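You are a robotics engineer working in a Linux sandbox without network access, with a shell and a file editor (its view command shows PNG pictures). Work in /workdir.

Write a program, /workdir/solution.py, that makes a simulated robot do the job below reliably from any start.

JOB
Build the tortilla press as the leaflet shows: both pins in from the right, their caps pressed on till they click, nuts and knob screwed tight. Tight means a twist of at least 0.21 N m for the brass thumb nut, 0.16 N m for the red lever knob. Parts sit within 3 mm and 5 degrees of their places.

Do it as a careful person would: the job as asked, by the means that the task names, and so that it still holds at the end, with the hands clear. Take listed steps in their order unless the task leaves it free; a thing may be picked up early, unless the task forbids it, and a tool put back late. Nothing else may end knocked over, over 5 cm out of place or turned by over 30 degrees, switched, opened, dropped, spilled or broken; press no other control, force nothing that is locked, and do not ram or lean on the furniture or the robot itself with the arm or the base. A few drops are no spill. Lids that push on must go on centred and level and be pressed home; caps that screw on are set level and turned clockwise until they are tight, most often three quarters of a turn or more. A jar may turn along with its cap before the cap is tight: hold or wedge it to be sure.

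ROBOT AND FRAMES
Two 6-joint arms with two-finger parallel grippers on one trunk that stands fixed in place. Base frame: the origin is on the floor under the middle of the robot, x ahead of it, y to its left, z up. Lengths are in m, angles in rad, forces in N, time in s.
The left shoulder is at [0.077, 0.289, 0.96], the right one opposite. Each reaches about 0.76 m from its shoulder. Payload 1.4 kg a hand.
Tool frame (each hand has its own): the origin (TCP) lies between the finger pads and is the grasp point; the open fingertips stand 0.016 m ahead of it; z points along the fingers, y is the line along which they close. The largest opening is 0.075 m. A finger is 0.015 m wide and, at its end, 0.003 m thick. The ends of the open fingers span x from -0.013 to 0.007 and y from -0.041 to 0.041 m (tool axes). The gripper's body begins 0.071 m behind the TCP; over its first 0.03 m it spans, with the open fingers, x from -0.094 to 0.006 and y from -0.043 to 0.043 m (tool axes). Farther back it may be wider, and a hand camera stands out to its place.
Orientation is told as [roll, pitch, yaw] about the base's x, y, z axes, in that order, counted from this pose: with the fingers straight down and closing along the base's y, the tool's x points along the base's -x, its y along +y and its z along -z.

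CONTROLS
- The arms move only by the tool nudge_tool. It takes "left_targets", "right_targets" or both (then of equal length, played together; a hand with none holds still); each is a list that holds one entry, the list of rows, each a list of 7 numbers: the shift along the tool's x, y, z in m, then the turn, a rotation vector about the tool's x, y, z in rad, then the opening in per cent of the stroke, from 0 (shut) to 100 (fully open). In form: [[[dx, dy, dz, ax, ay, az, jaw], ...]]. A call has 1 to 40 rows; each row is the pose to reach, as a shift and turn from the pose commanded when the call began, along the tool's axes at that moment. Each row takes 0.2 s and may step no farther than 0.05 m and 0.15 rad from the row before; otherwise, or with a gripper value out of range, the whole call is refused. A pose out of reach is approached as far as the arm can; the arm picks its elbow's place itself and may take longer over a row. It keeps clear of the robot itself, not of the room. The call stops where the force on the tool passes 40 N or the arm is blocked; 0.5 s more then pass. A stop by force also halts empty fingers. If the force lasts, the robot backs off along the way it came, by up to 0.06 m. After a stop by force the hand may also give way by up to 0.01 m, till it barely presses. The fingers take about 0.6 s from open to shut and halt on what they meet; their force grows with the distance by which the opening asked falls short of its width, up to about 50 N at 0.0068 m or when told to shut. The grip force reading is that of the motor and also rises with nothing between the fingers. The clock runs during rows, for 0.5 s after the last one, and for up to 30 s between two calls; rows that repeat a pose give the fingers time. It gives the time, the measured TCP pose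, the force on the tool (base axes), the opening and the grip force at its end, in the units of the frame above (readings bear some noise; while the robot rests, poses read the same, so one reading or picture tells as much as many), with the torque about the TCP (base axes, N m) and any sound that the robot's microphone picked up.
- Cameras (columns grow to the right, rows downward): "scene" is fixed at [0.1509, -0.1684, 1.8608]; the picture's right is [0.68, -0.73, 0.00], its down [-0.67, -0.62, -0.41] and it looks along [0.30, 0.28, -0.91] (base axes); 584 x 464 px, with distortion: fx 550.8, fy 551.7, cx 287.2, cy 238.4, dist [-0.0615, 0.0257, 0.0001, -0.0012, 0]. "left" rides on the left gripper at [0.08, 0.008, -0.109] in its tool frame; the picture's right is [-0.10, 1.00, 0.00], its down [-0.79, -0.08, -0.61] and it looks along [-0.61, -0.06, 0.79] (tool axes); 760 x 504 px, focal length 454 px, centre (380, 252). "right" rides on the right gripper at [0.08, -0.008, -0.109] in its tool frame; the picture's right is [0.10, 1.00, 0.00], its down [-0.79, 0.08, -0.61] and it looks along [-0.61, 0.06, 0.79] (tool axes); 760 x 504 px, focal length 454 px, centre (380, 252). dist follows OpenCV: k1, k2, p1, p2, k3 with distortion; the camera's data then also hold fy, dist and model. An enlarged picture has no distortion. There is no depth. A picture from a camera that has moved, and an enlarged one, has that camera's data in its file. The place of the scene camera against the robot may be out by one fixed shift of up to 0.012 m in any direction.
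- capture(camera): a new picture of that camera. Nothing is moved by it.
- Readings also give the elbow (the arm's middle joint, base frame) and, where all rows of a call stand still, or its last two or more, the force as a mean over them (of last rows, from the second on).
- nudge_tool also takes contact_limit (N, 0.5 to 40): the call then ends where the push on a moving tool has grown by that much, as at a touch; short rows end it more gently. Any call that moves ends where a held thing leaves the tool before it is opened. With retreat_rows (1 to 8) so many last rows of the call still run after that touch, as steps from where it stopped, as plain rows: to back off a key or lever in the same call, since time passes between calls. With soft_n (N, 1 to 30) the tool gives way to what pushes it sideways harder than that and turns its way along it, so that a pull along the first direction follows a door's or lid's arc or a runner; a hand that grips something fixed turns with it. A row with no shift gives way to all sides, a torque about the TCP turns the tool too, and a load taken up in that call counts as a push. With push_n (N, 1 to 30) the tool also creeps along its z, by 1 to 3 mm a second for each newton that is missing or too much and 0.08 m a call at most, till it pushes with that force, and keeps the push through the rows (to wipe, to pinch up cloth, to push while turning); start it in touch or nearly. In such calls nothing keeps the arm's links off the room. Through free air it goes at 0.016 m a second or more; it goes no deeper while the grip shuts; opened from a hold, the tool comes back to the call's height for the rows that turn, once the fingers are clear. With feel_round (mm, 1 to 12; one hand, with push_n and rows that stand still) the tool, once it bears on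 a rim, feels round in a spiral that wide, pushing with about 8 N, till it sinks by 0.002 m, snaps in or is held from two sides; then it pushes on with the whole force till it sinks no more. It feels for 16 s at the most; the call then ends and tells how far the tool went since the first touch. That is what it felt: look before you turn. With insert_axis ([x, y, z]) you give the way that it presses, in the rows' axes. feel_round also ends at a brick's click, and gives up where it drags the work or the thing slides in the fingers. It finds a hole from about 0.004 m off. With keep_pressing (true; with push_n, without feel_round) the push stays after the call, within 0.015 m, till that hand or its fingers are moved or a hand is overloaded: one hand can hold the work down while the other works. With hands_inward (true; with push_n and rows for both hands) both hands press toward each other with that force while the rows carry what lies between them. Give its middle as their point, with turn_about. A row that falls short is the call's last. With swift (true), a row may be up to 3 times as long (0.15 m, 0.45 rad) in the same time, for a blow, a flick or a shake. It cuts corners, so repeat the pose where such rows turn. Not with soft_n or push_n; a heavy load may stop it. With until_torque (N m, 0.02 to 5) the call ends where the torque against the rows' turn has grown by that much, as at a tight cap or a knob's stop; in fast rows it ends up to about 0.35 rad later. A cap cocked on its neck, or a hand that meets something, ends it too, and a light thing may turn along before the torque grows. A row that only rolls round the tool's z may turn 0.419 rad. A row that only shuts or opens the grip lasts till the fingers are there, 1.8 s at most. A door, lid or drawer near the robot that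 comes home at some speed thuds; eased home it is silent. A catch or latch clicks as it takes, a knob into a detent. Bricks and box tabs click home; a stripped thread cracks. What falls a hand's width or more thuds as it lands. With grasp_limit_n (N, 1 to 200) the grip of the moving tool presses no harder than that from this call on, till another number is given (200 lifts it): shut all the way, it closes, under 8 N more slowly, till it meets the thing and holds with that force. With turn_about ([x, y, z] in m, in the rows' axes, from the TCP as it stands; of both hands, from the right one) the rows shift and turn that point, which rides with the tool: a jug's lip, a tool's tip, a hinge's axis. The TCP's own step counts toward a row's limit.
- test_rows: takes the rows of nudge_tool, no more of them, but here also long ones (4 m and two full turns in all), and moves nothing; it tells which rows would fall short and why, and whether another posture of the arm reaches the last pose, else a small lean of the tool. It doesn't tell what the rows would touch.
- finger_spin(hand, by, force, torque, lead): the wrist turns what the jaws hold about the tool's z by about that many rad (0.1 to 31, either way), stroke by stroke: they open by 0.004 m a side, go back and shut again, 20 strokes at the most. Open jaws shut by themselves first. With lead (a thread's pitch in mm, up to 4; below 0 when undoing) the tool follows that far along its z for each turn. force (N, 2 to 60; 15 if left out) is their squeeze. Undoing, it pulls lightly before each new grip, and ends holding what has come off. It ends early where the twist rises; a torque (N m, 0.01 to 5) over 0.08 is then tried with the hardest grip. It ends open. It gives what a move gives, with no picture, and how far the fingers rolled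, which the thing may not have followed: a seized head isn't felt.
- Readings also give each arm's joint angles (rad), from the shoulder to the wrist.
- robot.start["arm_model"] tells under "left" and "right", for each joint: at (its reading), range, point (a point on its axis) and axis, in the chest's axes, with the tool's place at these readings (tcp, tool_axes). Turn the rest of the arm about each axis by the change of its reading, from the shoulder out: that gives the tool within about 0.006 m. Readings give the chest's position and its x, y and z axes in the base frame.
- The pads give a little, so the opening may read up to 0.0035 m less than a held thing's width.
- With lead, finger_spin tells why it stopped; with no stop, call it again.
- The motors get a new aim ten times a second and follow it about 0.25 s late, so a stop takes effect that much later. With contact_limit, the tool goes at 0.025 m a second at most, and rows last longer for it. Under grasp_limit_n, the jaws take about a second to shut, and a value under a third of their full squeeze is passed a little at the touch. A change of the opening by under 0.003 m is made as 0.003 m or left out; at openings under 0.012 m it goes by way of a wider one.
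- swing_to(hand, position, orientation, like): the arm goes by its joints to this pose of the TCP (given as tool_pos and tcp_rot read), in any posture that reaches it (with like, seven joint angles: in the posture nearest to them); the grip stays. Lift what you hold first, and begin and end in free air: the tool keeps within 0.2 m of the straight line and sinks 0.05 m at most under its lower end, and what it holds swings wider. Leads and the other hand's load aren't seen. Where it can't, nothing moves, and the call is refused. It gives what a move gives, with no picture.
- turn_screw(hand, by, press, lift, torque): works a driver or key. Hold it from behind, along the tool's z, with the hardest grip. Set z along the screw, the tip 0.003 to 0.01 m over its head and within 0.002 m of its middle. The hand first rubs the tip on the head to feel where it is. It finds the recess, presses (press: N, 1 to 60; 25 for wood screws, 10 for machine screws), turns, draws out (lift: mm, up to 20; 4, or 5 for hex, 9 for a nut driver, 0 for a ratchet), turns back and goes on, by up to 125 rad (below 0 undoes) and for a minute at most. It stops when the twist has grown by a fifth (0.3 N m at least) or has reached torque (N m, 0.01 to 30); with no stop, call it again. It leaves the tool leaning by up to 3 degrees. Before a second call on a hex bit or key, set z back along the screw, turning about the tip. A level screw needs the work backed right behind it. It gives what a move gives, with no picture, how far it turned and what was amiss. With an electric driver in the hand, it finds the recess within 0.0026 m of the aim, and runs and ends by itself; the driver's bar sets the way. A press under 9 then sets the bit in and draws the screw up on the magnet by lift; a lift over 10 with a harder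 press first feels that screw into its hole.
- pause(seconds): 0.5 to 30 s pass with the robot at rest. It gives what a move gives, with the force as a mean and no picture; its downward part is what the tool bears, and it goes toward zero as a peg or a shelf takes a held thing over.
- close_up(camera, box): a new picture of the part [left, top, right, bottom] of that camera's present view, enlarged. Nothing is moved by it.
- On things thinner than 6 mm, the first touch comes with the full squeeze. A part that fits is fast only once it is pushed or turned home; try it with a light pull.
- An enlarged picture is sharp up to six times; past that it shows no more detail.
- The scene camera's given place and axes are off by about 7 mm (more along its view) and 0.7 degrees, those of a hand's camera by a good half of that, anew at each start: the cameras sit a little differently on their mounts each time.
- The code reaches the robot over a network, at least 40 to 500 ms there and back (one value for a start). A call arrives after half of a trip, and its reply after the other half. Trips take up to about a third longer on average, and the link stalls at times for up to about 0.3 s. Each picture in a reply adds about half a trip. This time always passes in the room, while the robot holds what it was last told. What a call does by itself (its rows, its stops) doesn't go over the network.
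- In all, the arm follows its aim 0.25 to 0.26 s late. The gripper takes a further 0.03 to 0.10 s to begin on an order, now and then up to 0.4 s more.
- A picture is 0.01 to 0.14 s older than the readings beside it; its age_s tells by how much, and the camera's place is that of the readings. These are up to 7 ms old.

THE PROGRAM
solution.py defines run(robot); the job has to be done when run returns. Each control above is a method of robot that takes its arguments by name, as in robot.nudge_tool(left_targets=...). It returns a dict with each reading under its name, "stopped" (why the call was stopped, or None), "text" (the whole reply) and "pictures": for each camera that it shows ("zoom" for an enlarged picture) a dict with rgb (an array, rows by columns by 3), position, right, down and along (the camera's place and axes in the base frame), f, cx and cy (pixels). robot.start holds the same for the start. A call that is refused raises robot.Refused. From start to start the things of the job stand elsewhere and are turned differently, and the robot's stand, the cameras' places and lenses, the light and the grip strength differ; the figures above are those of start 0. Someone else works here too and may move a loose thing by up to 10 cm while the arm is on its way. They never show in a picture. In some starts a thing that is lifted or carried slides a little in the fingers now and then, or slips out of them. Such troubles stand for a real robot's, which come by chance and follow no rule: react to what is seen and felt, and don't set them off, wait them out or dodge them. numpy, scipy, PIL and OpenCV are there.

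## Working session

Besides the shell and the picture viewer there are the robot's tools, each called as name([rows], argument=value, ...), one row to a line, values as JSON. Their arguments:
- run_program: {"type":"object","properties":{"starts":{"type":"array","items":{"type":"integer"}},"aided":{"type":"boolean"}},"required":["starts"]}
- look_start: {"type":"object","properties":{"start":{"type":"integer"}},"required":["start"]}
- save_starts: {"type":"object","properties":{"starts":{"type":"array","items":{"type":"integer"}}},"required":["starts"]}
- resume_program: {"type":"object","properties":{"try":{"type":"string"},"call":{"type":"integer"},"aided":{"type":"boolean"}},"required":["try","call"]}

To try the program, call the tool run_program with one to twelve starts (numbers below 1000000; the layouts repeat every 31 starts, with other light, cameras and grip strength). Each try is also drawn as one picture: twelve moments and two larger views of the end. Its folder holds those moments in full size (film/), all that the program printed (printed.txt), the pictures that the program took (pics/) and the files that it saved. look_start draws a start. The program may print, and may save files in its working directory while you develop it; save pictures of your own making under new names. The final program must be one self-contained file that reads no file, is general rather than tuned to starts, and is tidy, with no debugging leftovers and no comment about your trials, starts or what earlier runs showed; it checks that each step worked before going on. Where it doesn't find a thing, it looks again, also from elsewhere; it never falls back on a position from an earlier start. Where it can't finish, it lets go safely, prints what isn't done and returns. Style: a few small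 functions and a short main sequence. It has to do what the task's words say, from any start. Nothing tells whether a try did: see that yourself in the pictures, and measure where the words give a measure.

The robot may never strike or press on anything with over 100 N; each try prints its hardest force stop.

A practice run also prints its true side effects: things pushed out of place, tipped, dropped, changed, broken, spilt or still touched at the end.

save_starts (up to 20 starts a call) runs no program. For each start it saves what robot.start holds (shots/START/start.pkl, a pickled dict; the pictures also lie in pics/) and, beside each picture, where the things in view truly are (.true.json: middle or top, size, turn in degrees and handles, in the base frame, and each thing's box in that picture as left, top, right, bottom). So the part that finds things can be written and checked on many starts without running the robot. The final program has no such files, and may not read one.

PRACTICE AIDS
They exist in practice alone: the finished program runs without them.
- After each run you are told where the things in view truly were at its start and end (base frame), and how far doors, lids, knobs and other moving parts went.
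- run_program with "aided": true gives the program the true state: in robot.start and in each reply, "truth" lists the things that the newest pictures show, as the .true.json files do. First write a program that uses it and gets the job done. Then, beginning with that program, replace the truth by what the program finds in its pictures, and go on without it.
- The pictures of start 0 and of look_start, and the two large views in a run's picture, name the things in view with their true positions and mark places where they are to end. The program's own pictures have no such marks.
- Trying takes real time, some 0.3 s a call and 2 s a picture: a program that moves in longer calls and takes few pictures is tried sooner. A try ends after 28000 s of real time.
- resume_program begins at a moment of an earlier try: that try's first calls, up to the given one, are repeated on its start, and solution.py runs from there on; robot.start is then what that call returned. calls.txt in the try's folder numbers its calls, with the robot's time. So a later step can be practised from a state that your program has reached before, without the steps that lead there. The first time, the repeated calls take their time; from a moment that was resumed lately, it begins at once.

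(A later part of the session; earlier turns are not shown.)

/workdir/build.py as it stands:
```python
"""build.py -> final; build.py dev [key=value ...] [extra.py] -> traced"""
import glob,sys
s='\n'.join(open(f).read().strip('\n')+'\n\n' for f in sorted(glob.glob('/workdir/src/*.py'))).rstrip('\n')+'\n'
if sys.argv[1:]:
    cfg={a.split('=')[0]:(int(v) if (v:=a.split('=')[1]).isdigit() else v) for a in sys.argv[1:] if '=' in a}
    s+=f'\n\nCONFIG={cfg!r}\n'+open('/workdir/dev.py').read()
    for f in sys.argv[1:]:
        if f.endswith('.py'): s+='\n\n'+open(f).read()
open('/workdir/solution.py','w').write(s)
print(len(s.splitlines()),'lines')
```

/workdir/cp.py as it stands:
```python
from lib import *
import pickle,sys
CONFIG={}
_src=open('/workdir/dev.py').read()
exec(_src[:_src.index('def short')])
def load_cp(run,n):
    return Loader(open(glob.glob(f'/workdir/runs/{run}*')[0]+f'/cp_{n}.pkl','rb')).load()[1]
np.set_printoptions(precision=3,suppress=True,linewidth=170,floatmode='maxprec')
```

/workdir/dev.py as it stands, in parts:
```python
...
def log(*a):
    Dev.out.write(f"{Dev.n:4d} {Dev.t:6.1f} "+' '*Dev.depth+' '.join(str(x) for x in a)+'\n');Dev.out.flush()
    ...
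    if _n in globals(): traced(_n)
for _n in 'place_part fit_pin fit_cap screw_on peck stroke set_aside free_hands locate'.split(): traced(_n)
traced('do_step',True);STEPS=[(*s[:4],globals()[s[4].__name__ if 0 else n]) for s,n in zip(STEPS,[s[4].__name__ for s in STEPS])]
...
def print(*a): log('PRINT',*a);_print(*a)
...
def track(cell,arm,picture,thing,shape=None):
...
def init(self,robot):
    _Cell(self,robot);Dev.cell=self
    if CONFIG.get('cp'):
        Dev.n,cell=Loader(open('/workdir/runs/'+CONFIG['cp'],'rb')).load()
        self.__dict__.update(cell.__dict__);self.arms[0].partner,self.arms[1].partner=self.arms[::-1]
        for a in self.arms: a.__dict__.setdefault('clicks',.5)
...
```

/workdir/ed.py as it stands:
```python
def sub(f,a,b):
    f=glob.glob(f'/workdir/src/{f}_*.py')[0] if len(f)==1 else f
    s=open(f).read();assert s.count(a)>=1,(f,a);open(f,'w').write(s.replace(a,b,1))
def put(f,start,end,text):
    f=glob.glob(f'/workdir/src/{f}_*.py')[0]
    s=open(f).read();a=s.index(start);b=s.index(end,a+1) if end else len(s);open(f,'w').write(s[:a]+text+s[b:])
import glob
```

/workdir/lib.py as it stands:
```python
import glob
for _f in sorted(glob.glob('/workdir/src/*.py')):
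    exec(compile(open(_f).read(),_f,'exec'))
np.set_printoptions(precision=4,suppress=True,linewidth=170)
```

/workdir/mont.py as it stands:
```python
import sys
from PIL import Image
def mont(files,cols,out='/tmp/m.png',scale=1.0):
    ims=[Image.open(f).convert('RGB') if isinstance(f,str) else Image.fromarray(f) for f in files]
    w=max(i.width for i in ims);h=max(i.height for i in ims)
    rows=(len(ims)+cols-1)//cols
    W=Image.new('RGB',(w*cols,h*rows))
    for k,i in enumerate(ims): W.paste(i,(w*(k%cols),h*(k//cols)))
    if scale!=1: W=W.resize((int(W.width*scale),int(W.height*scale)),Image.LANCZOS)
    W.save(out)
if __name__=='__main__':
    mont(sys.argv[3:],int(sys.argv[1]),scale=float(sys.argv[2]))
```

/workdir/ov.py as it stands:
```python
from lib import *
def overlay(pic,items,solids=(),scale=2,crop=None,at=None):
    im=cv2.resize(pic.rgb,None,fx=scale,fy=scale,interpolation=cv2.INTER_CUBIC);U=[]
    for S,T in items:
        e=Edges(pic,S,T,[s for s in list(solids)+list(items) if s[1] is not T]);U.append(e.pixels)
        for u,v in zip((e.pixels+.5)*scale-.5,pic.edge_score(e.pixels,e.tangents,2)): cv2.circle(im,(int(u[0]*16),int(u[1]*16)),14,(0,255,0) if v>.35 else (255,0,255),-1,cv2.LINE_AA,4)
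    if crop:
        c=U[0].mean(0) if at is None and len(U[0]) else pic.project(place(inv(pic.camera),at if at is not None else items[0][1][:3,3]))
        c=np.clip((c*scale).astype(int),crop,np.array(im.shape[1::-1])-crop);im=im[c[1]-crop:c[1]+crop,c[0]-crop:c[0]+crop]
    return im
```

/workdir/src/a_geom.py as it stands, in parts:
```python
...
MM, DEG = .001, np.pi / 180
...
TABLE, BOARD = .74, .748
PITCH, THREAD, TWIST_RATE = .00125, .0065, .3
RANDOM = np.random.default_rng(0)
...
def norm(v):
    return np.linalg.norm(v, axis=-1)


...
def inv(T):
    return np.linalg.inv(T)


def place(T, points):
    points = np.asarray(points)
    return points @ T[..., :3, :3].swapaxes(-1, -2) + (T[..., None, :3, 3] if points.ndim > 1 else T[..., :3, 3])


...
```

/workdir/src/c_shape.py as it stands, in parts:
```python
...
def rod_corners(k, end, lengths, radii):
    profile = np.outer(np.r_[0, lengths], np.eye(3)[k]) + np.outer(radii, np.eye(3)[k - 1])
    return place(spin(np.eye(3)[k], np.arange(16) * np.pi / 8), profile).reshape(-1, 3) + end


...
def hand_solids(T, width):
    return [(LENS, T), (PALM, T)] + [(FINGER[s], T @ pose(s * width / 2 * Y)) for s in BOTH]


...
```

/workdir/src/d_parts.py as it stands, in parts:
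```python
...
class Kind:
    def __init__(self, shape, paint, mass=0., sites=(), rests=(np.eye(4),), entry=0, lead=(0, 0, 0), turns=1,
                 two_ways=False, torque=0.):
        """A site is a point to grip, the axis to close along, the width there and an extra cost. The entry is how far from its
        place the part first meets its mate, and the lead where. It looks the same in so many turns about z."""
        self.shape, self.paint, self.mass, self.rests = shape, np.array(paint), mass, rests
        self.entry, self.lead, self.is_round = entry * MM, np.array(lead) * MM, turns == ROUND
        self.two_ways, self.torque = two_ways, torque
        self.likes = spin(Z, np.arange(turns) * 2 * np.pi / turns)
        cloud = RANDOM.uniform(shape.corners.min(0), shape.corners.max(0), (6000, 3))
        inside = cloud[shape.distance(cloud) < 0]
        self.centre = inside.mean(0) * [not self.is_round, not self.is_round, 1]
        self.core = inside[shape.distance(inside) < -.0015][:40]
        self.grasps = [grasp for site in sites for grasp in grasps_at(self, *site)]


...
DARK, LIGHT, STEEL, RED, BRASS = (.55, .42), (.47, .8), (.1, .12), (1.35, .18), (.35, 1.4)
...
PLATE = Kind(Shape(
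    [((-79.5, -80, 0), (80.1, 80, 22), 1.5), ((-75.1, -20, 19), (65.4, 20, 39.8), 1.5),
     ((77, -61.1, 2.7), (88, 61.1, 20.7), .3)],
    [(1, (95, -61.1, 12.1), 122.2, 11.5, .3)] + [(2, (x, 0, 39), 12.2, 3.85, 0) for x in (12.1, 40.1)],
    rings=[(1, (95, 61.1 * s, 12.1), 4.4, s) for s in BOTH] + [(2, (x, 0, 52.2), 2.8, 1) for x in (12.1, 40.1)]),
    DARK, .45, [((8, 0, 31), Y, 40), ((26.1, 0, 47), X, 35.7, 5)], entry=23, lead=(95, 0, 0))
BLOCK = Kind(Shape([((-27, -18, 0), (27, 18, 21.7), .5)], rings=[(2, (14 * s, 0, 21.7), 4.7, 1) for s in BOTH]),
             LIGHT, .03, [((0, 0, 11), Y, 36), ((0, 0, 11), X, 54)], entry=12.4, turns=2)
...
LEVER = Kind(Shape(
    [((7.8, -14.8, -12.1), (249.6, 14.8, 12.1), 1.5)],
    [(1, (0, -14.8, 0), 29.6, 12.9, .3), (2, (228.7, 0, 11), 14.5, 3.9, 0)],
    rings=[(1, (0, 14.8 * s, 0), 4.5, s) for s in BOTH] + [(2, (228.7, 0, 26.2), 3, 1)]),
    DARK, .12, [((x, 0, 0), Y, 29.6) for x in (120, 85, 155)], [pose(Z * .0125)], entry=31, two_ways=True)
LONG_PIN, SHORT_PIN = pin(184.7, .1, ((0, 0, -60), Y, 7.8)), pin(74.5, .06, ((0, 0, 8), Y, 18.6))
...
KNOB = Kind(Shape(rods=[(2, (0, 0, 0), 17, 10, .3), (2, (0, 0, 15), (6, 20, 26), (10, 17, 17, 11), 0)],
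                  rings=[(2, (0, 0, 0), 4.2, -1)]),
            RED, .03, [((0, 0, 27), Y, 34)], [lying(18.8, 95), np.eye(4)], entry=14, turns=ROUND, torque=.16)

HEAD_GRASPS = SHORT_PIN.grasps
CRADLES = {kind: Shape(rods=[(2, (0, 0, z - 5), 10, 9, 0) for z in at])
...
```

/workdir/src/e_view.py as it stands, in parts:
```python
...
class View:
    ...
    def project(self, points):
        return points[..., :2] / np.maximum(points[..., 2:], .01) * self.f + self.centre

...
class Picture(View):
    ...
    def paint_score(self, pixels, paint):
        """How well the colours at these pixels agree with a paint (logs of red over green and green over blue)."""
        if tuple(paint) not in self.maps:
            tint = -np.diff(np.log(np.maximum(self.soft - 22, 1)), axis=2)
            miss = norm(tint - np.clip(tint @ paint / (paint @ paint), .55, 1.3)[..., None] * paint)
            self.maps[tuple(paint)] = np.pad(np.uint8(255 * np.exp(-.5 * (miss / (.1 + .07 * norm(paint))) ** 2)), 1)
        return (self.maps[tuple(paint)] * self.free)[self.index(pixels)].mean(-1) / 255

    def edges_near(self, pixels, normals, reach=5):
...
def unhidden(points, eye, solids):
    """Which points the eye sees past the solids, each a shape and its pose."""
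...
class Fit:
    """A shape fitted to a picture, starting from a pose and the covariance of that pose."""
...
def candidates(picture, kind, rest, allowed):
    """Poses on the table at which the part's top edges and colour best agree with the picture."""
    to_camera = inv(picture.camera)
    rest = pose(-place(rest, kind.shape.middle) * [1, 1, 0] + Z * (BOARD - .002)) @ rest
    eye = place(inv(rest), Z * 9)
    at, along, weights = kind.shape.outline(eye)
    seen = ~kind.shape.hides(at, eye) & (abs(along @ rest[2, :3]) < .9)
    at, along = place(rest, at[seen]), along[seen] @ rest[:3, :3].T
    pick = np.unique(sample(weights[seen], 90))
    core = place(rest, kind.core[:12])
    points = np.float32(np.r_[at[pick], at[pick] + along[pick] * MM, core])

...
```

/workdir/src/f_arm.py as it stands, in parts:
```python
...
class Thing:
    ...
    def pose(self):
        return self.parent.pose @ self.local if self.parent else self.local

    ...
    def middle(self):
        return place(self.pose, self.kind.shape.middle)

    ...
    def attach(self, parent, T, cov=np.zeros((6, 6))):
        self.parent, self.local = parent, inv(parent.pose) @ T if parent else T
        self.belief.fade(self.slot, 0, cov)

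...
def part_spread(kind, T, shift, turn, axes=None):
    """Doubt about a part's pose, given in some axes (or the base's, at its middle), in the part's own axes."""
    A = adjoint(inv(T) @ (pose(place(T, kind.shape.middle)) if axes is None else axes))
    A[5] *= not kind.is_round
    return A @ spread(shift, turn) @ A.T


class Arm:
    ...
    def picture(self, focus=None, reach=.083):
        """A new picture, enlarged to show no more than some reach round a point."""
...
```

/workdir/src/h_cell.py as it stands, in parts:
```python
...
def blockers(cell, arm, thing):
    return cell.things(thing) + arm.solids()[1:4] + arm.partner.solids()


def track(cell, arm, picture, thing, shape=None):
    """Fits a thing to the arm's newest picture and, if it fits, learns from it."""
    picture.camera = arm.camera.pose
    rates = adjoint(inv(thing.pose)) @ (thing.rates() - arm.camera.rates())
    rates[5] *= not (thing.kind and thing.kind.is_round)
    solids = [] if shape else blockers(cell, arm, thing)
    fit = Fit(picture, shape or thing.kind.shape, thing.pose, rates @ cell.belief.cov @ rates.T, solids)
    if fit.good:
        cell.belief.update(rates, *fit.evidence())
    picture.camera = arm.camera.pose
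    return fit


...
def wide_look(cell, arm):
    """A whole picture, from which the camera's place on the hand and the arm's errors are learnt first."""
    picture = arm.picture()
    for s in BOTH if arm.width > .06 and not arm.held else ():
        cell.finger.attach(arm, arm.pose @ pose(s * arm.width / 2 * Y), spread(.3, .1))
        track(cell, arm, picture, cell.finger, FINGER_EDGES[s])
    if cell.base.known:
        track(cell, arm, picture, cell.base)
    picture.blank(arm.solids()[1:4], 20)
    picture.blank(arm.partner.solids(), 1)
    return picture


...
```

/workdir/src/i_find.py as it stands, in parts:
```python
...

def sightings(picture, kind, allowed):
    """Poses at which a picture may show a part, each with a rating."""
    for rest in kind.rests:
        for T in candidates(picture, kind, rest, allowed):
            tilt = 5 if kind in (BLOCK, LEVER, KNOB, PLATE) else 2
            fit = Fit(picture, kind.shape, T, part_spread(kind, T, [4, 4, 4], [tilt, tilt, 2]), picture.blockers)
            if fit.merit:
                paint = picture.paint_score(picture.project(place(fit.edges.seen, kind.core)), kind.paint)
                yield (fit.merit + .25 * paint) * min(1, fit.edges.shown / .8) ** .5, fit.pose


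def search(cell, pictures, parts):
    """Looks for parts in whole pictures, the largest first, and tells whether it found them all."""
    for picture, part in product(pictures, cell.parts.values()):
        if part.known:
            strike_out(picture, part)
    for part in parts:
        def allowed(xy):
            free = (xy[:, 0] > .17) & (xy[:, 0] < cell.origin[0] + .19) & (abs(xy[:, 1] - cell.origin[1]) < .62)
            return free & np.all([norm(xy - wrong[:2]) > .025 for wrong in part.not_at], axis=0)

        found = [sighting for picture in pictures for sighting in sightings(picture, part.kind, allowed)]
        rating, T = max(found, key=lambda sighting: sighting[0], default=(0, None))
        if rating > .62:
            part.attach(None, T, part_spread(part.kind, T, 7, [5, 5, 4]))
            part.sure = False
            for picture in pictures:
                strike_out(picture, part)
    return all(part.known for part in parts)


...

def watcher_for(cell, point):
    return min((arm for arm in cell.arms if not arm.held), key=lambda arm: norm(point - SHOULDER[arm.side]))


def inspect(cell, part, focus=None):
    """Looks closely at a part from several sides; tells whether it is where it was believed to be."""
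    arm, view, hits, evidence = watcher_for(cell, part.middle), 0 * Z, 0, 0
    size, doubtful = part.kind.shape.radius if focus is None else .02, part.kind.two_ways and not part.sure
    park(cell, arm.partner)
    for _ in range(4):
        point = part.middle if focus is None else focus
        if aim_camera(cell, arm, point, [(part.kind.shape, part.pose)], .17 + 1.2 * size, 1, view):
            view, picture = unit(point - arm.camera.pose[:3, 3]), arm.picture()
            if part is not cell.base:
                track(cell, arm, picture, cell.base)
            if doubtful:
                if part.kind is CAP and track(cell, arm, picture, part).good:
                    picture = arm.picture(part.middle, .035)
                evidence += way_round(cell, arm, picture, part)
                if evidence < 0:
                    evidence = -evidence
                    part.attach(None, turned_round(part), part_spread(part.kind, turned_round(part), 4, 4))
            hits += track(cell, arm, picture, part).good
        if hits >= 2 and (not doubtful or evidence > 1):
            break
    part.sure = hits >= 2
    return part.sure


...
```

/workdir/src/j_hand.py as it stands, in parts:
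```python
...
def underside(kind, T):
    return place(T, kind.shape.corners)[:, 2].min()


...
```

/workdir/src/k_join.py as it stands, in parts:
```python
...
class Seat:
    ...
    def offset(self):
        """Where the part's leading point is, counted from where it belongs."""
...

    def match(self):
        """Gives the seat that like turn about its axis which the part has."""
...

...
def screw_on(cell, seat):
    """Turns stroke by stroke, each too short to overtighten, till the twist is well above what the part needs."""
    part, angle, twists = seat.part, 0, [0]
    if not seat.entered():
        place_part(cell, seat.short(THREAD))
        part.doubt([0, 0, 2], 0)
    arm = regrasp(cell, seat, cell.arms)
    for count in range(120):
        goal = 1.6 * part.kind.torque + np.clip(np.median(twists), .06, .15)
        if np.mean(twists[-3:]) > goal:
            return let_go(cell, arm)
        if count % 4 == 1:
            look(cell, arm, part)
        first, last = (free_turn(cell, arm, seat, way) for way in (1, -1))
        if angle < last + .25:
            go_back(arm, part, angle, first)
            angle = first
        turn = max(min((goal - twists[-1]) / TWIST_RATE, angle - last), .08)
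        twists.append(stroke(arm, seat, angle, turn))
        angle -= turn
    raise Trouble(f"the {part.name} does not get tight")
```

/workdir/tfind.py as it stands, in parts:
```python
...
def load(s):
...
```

```bash
cd /workdir
python - <<'E'
import sys;sys.path.insert(0,'/workdir')
from ed import *
put('i','def sightings(','def search(','''def rated(picture, kind, T):
    """How well a picture shows a part near a pose, and the pose that it shows."""
    tilt = 5 if kind in (BLOCK, LEVER, KNOB, PLATE) else 2
    fit = Fit(picture, kind.shape, T, part_spread(kind, T, 4, [tilt, tilt, 2]), picture.blockers)
    if fit.hidden:
        return 0, T
    paint = picture.paint_score(picture.project(place(fit.edges.seen, kind.core)), kind.paint)
    return (fit.merit + .25 * paint) * min(1, fit.edges.shown / .8) ** .5, fit.pose


def sighting(pictures, kind, allowed, level=BOARD):
    """The rating and pose of the best match for a part that rests on a level."""
    return max((rated(picture, kind, T) for picture, rest in product(pictures, kind.rests)
                for T in candidates(picture, kind, pose((level - .002) * Z) @ rest, allowed)),
               key=lambda match: match[0], default=(0, None))


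def found_at(part, T):
    part.attach(None, T, part_spread(part.kind, T, 7, [5, 5, 4]))
    part.sure = False


''')
sub('i','''        found = [sighting for picture in pictures for sighting in sightings(picture, part.kind, allowed)]
        rating, T = max(found, key=lambda sighting: sighting[0], default=(0, None))
        if rating > .62:
            part.attach(None, T, part_spread(part.kind, T, 7, [5, 5, 4]))
            part.sure = False
''','''        rating, T = sighting(pictures, part.kind, allowed)
        if rating > .62:
            found_at(part, T)
''')
sub('e','''    rest = pose(-place(rest, kind.shape.middle) * [1, 1, 0] + Z * (BOARD - .002)) @ rest''','''    rest = pose(-place(rest, kind.shape.middle) * [1, 1, 0]) @ rest''')
sub('i','''def watcher_for(''','''def recheck(cell, arm, picture, part):
    """Takes up another pose for a loose part, as after it has rolled, if the picture shows that one clearly better."""
    picture.blockers = blockers(cell, arm, part)
    level = max(underside(part.kind, part.pose) - .006 * part.cradled, BOARD)
    rating, T = sighting([picture], part.kind, lambda xy: norm(xy - part.middle[:2]) < .03, level)
    better = rating > max(rated(picture, part.kind, part.pose)[0] + .08, .62)
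    if better:
        found_at(part, T)
    return better


def watcher_for(''')
sub('i','''    size, doubtful = part.kind.shape.radius if focus is None else .02, part.kind.two_ways and not part.sure
''','''    size = part.kind.shape.radius if focus is None else .02
''')
sub('i','''                track(cell, arm, picture, cell.base)
            if doubtful:''','''                track(cell, arm, picture, cell.base)
                if not part.parent and recheck(cell, arm, picture, part):
                    hits = evidence = 0
            if part.kind.two_ways and not part.sure:''')
sub('i','(not doubtful or evidence > 1)','(part.sure or not part.kind.two_ways or evidence > 1)')
sub('h','''    if fit.good:
        cell.belief.update''','''    if fit.good and thing.kind is KNOB:
        stem = place(fit.pose, KNOB_STEM)
        stem = picture.project(place(inv(picture.camera), stem[unhidden(stem, picture.camera[:3, 3], solids)]))
        fit.good = len(stem) < 8 or picture.paint_score(stem, RED) > .4
    if fit.good:
        cell.belief.update''')
sub('d','HEAD_GRASPS = SHORT_PIN.grasps','HEAD_GRASPS, KNOB_STEM = SHORT_PIN.grasps, rod_corners(2, (0, 0, 2), 6, 7) * MM')
sub('e','''paint):
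        """How well the colours at these pixels agree with a paint (logs of red over green and green over blue)."""
        if tuple(paint) not in self.maps:
            tint = -np.diff(np.log(np.maximum(self.soft - 22, 1)), axis=2)
            miss = norm(tint - np.clip(tint @ paint / (paint @ paint), .55, 1.3)[..., None] * paint)
            self.maps[tuple(paint)] = np.pad(np.uint8(255 * np.exp(-.5 * (miss / (.1 + .07 * norm(paint))) ** 2)), 1)
        return (self.maps[tuple(paint)] * self.free)''','''paint):
        """How well the colours at these pixels agree with a paint (logs of red over green and green over blue)."""
        if paint not in self.maps:
            tint = -np.diff(np.log(np.maximum(self.soft - 22, 1)), axis=2)
            miss = norm(tint - np.clip(tint @ paint / norm(paint) ** 2, .55, 1.3)[..., None] * paint)
            self.maps[paint] = np.pad(np.uint8(255 * np.exp(-.5 * (miss / (.1 + .07 * norm(paint))) ** 2)), 1)
        return (self.maps[paint] * self.free)''')
sub('d','shape, np.array(paint), mass','shape, paint, mass')
sub('k','''        turn = max(min((goal - twists[-1]) / TWIST_RATE, angle - last), .08)
''','''        slack = max(seat.offset()[2] - .0025, 0) * 2 * np.pi / PITCH
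        turn = max(min(slack + (goal + .08 - max(twists[-3:])) / TWIST_RATE, angle - last), .03)
''')
sub('k','range(120)','range(200)')
sub('k','count % 4 == 1','count % 5 == 1')
sub('a','.0065, .3','.0065, 1.2')
sub('/workdir/dev.py',"'place_part fit_pin","'recheck place_part fit_pin")
E
cat > t_.py <<'E'
from cp import *
import time
cell=load_cp('025',870);d=glob.glob('runs/025*')[0];L=pickle.load(open(d+'/looks.pkl','rb'));part=cell.parts['knob']
from ov import overlay
from mont import mont
ims=[]
for n in (873,875,877):
    l=[x for x in L if x['n']==n][-1]
    pic=Picture(dict(rgb=cv2.imread(f"{d}/p{n}.jpg")[...,::-1].copy(),f=l['f'],cx=l['c'][0],cy=l['c'][1]),l['camera'])
    pic.blockers=hand_solids(l['tool'],l['width'])[1:];t=time.time()
    r,T=sighting([pic],KNOB,lambda xy:norm(xy-part.middle[:2])<.03);print(n,r,rated(pic,KNOB,part.pose)[0],time.time()-t,np.degrees(np.arctan2(T[1,2],T[0,2])))
    ims.append(overlay(pic,[(KNOB.shape,T)],[],2,160,place(T,KNOB.shape.middle)))
mont(ims,3)
E
python t_.py
```

```text
873 0.8901200589096686 0.7735775472690202 0.6149861812591553 45.364824859363296
875 0.7777609240009802 0.6515177501202167 0.5773587226867676 44.332474904400506
877 0.8804716460972183 0.7362323298687501 0.5709512233734131 45.32525445737306
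```

View /tmp/m.png

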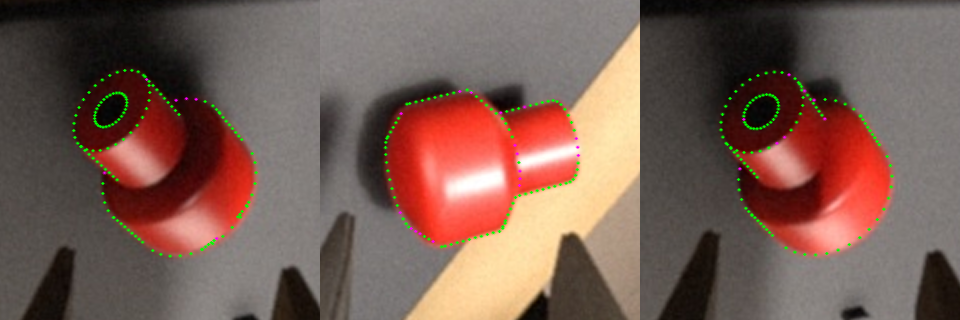

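```bash
cd /workdir; python - <<'E'
import sys;sys.path.insert(0,'/workdir')
from ed import *
sub('d','HEAD_GRASPS, KNOB_STEM = SHORT_PIN.grasps, rod_corners(2, (0, 0, 2), 6, 7) * MM','''KNOB_STEM = RANDOM.permutation(rod_corners(2, (0, 0, 2), 6, 7)) * MM
KNOB.core[::2] = KNOB_STEM[:20]
HEAD_GRASPS = SHORT_PIN.grasps''')
sub('i','[0] + .08, .62)','[0] + .06, .62)')
E
python t_.py;  python build.py dev cp=025_start4/cp_870.pkl
```

```text
873 0.8997825550115699 0.7790804631706207 0.6283102035522461 45.3185648011949
875 0.7954154612062649 0.6889280649369899 0.6363725662231445 43.549723057917596
877 0.8748138477972693 0.7078897244671742 0.6517179012298584 45.34533188273591
1952 lines
```

resume_program(try="025_start4", call=870, aided=true)

```text
start 4: the program ran to its end; ended at 2367 s after 175 calls; force stops 0; side effects: none; picture: runs/026_start4/film.png
truly, at the start (base frame, m): press base middle [0.449, 0.118, 0.772], turned -94.0 degrees; pressing plate middle [0.494, 0.352, 0.774], turned -91.0 degrees; pressure block middle [0.336, 0.36, 0.759], turned 8.0 degrees; lever fork middle [0.587, -0.125, 0.795], turned -90.0 degrees; press lever middle [0.454, 0.493, 0.768], turned -91.0 degrees; long pin middle [0.465, -0.131, 0.764], turned 0.0 degrees; short pin middle [0.405, -0.071, 0.764], turned 0.0 degrees; red pin cap middle [0.404, -0.16, 0.757], turned 180.0 degrees; red pin cap middle [0.404, -0.215, 0.757], turned 180.0 degrees; brass thumb nut middle [0.306, -0.034, 0.758], turned -144.0 degrees; brass thumb nut middle [0.331, -0.094, 0.758], turned -147.0 degrees; red lever knob middle [0.327, -0.205, 0.765], turned 45.0 degrees; blue prep board middle [0.451, 0.398, 0.744], turned -91.0 degrees; black prep board middle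 [0.45, -0.13, 0.752], turned -90.0 degrees
truly, at the end (base frame, m): press base middle [0.445, 0.112, 0.772], turned -98.0 degrees; pressing plate middle [0.466, 0.108, 0.796], turned -98.0 degrees; pressure block middle [0.48, 0.106, 0.821], turned -95.0 degrees; lever fork middle [0.344, 0.126, 0.817], turned -98.0 degrees; press lever middle [0.461, 0.107, 0.852], turned -99.0 degrees; long pin middle [0.547, 0.097, 0.781], turned 172.0 degrees; short pin middle [0.343, 0.123, 0.844], turned 172.0 degrees; red pin cap middle [0.349, 0.166, 0.844], turned 172.0 degrees; red pin cap middle [0.56, 0.195, 0.781], turned 172.0 degrees; brass thumb nut middle [0.354, 0.194, 0.792], turned -126.0 degrees; brass thumb nut middle [0.335, 0.059, 0.792], turned 131.0 degrees; red lever knob middle [0.569, 0.09, 0.879], turned -135.0 degrees; blue prep board middle [0.451, 0.398, 0.744], turned -91.0 degrees; red peg middle [0.36, -0.715, 0.748], turned -6.0 degrees; green peg middle [0.365, -0.77, 0.748], turned 5.0 degrees
calls 1045 time 2367.2 cpu 21
```

```bash
cd /workdir; cat > sum.sh <<'E'
#!/bin/bash
# sum.sh RUN : short summary of a traced run
grep -E "PRINT|checkpoint|> do_step|< (stroke|drive|verify)|< recheck True|Error|heard|REFUSED|STOP|out of reach|> put_down" /workdir/runs/$1*/trace.txt | grep -v "checkpoint do_step" | sed 's/  */ /g; s/cpu [0-9]*//; s/\[ /[/g; s/offset //; s/ None//; s/seat of //' | sed -e 's/< stroke \([^ ]*\) \[[^]]* \([^ ]*\)\].*/S \1 \2/' | cut -c1-${W:-140} | awk '{ if ($3=="S") {printf "%.2f ",$4; s=1} else {if (s) print ""; s=0; print} }'
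E
chmod +x sum.sh; ./sum.sh 026; grep -E "see . knob" runs/026*/trace.txt | sed 's/  */ /g' | cut -c1-125 | awk '{print $1,$4,$6,$7,$8,$(NF-7),$(NF-6),$(NF-5),$(NF-2),$NF}' | tr '\n' ';'; grep -E "< stroke" runs/026*/trace.txt | awk '{print $1}' | tr '\n' ' '
```

```text
 870 0.0 > do_step knob
 875 1971.2 < recheck True 
 913 2038.6 < drive False [1.7 -0.2 7.3] turn [-0.1 -0.7 0.1] 
 924 2048.4 < drive False [1.9 -1.3 6.1] turn [-0.2 -1.0 -0.0] 
 935 2058.5 < drive True [-0.2 0.9 0.3] turn [0.2 0.2 0.1] 
0.01 0.01 0.05 -0.02 -0.05 0.08 0.14 0.03 -0.01 -0.01 0.05 0.02 0.02 0.07 0.04 -0.04 0.05 0.01 0.03 0.03 0.04 0.01 0.03 0.01 -0.02 -0.04 -0.05 -0.02 -0.04 -0.03 0.05 0.03 0.04 0.05 0.01 -0.00 0.05 0.03 -0.03 0.09 0.11 0.20 1.39 
1044 2359.0 < verify [-0.3 -0.1 0.2] turn [-0.0 -0.1 -0.0] 
1045 2367.2 == checkpoint end
1045 2367.2 PRINT calls 1045 time 2367.2 
873 r n62 sh0.56 m0.50 6.0 8.6 -9.2] 95 109.0;875 r n128 sh0.77 m0.69 err[-0.5 1.3 0.3] 95 109.0;877 r n131 sh0.72 m0.68 err[-1.0 1.0 0.7] 95 109.0;879 r n129 sh0.73 m0.70 err[-1.5 1.5 0.5] 95 109.0;883 r n130 sh0.65 m0.65 err[-1.5 1.6 0.4] 95 109.0;888 r n106 sh0.73 m0.61 err[-1.2 2.4 0.6] 95 106.0;891 r n105 sh0.72 m0.65 err[-5.9 8.8 -2.4] 0 -134.0;892 l n38 sh0.72 m0.68 err[-5.9 8.1 -2.5] 0 -134.0;898 r n104 sh0.73 m0.68 err[-3.7 5.0 -3.2] 0 -134.0;904 r n104 sh0.74 m0.66 err[-4.3 6.8 -3.8] 1 -134.0;905 l n61 sh0.65 m0.72 err[-5.5 7.5 -3.6] 1 -134.0;914 r n91 sh0.72 m0.66 err[-5.7 7.3 -2.7] 1 -134.0;916 r n104 sh0.73 m0.65 err[-5.6 7.9 -3.2] 1 -134.0;917 l n67 sh0.71 m0.68 err[-6.1 8.5 -3.1] 1 -134.0;925 r n92 sh0.74 m0.66 err[-5.6 8.9 -1.6] 1 -134.0;927 r n102 sh0.73 m0.61 err[-6.0 8.8 -2.4] 1 -134.0;928 l n69 sh0.69 m0.65 err[-6.7 8.5 -3.2] 1 -134.0;936 r n81 sh0.69 m0.64 err[-6.3 10.1 -2.9] 0 -134.0;943 l n108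 sh0.72 m0.66 err[-5.4 9.2 -4.0] 0 -134.0;948 l n103 sh0.72 m0.59 err[-5.4 9.3 -3.8] 0 -134.0;955 l n83 sh0.68 m0.54 err[-5.4 6.8 -2.0] 1 98.0;971 l n82 sh0.66 m0.53 err[-5.7 7.9 -2.8] 0 155.0;987 l n82 sh0.65 m0.51 err[-5.9 8.9 -2.9] 0 -149.0;997 l n82 sh0.67 m0.54 err[-5.0 9.8 -2.8] 0 -54.0;1005 l n78 sh0.68 m0.42 err[-4.8 9.5 -2.2] 0 -136.0;1013 l n78 sh0.63 m0.42 err[-5.4 7.9 -2.6] 0 138.0;1019 l n79 sh0.65 m0.47 err[-6.0 7.9 -2.6] 0 41.0;1027 l n81 sh0.67 m0.41 err[-5.8 9.5 -2.2] 0 -42.0;1035 l n80 sh0.65 m0.42 err[-5.6 9.8 -2.7] 0 -121.0;1042 l n96 sh0.74 m0.67 err[-5.4 9.6 -2.9] 0 -135.0;1044 l n108 sh0.70 m0.68 err[-6.2 9.3 -2.4] 0 -135.0;954 958 961 964 967 970 974 977 980 983 986 990 993 994 995 996 1000 1001 1002 1003 1004 1006 1007 1008 1011 1012 1014 1015 1016 1017 1018 1022 1023 1024 1025 1026 1028 1029 1030 1033 1034 1036 1037 
```

View /workdir/runs/026_start4/film.png

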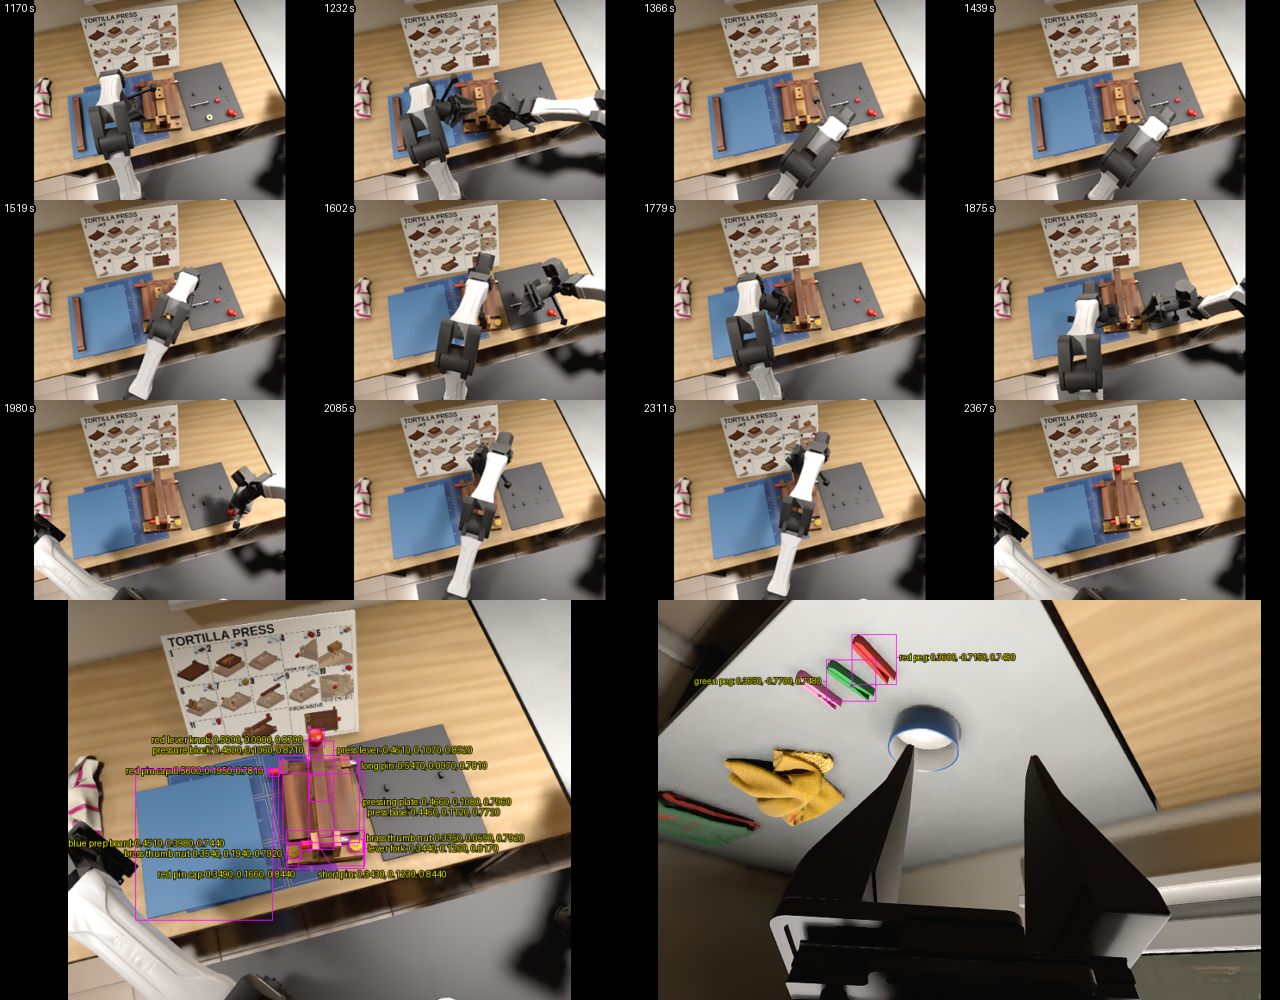

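```bash
cd /workdir; ls; wc -l src/*.py
```

```text
build.py
chock.py
cmds.py
cp.py
dev.py
ed.py
exp_a.py
exp_b.py
exp_c.py
exp_d.py
exp_fine.py
exp_survey.py
g_.py
guardS.pkl
lib.py
mont.py
old
ov.py
params.json
pics
runs
shots
show.py
solution.py
src
start0
sum.sh
t1.py
t2.py
t3.py
t_.py
tfind.py
tfind2.py
tguard.py
tguard2.py
tguard3.py
tl.py
tp.sh
tpaint.py
tpaint2.py
tplan.py
tr.sh
ttrack.py
  102 src/a_geom.py
   67 src/b_kin.py
  144 src/c_shape.py
   92 src/d_parts.py
  247 src/e_view.py
  208 src/f_arm.py
  170 src/g_plan.py
  123 src/h_cell.py
  149 src/i_find.py
  204 src/j_hand.py
  242 src/k_join.py
   75 src/l_main.py
 1823 total
```

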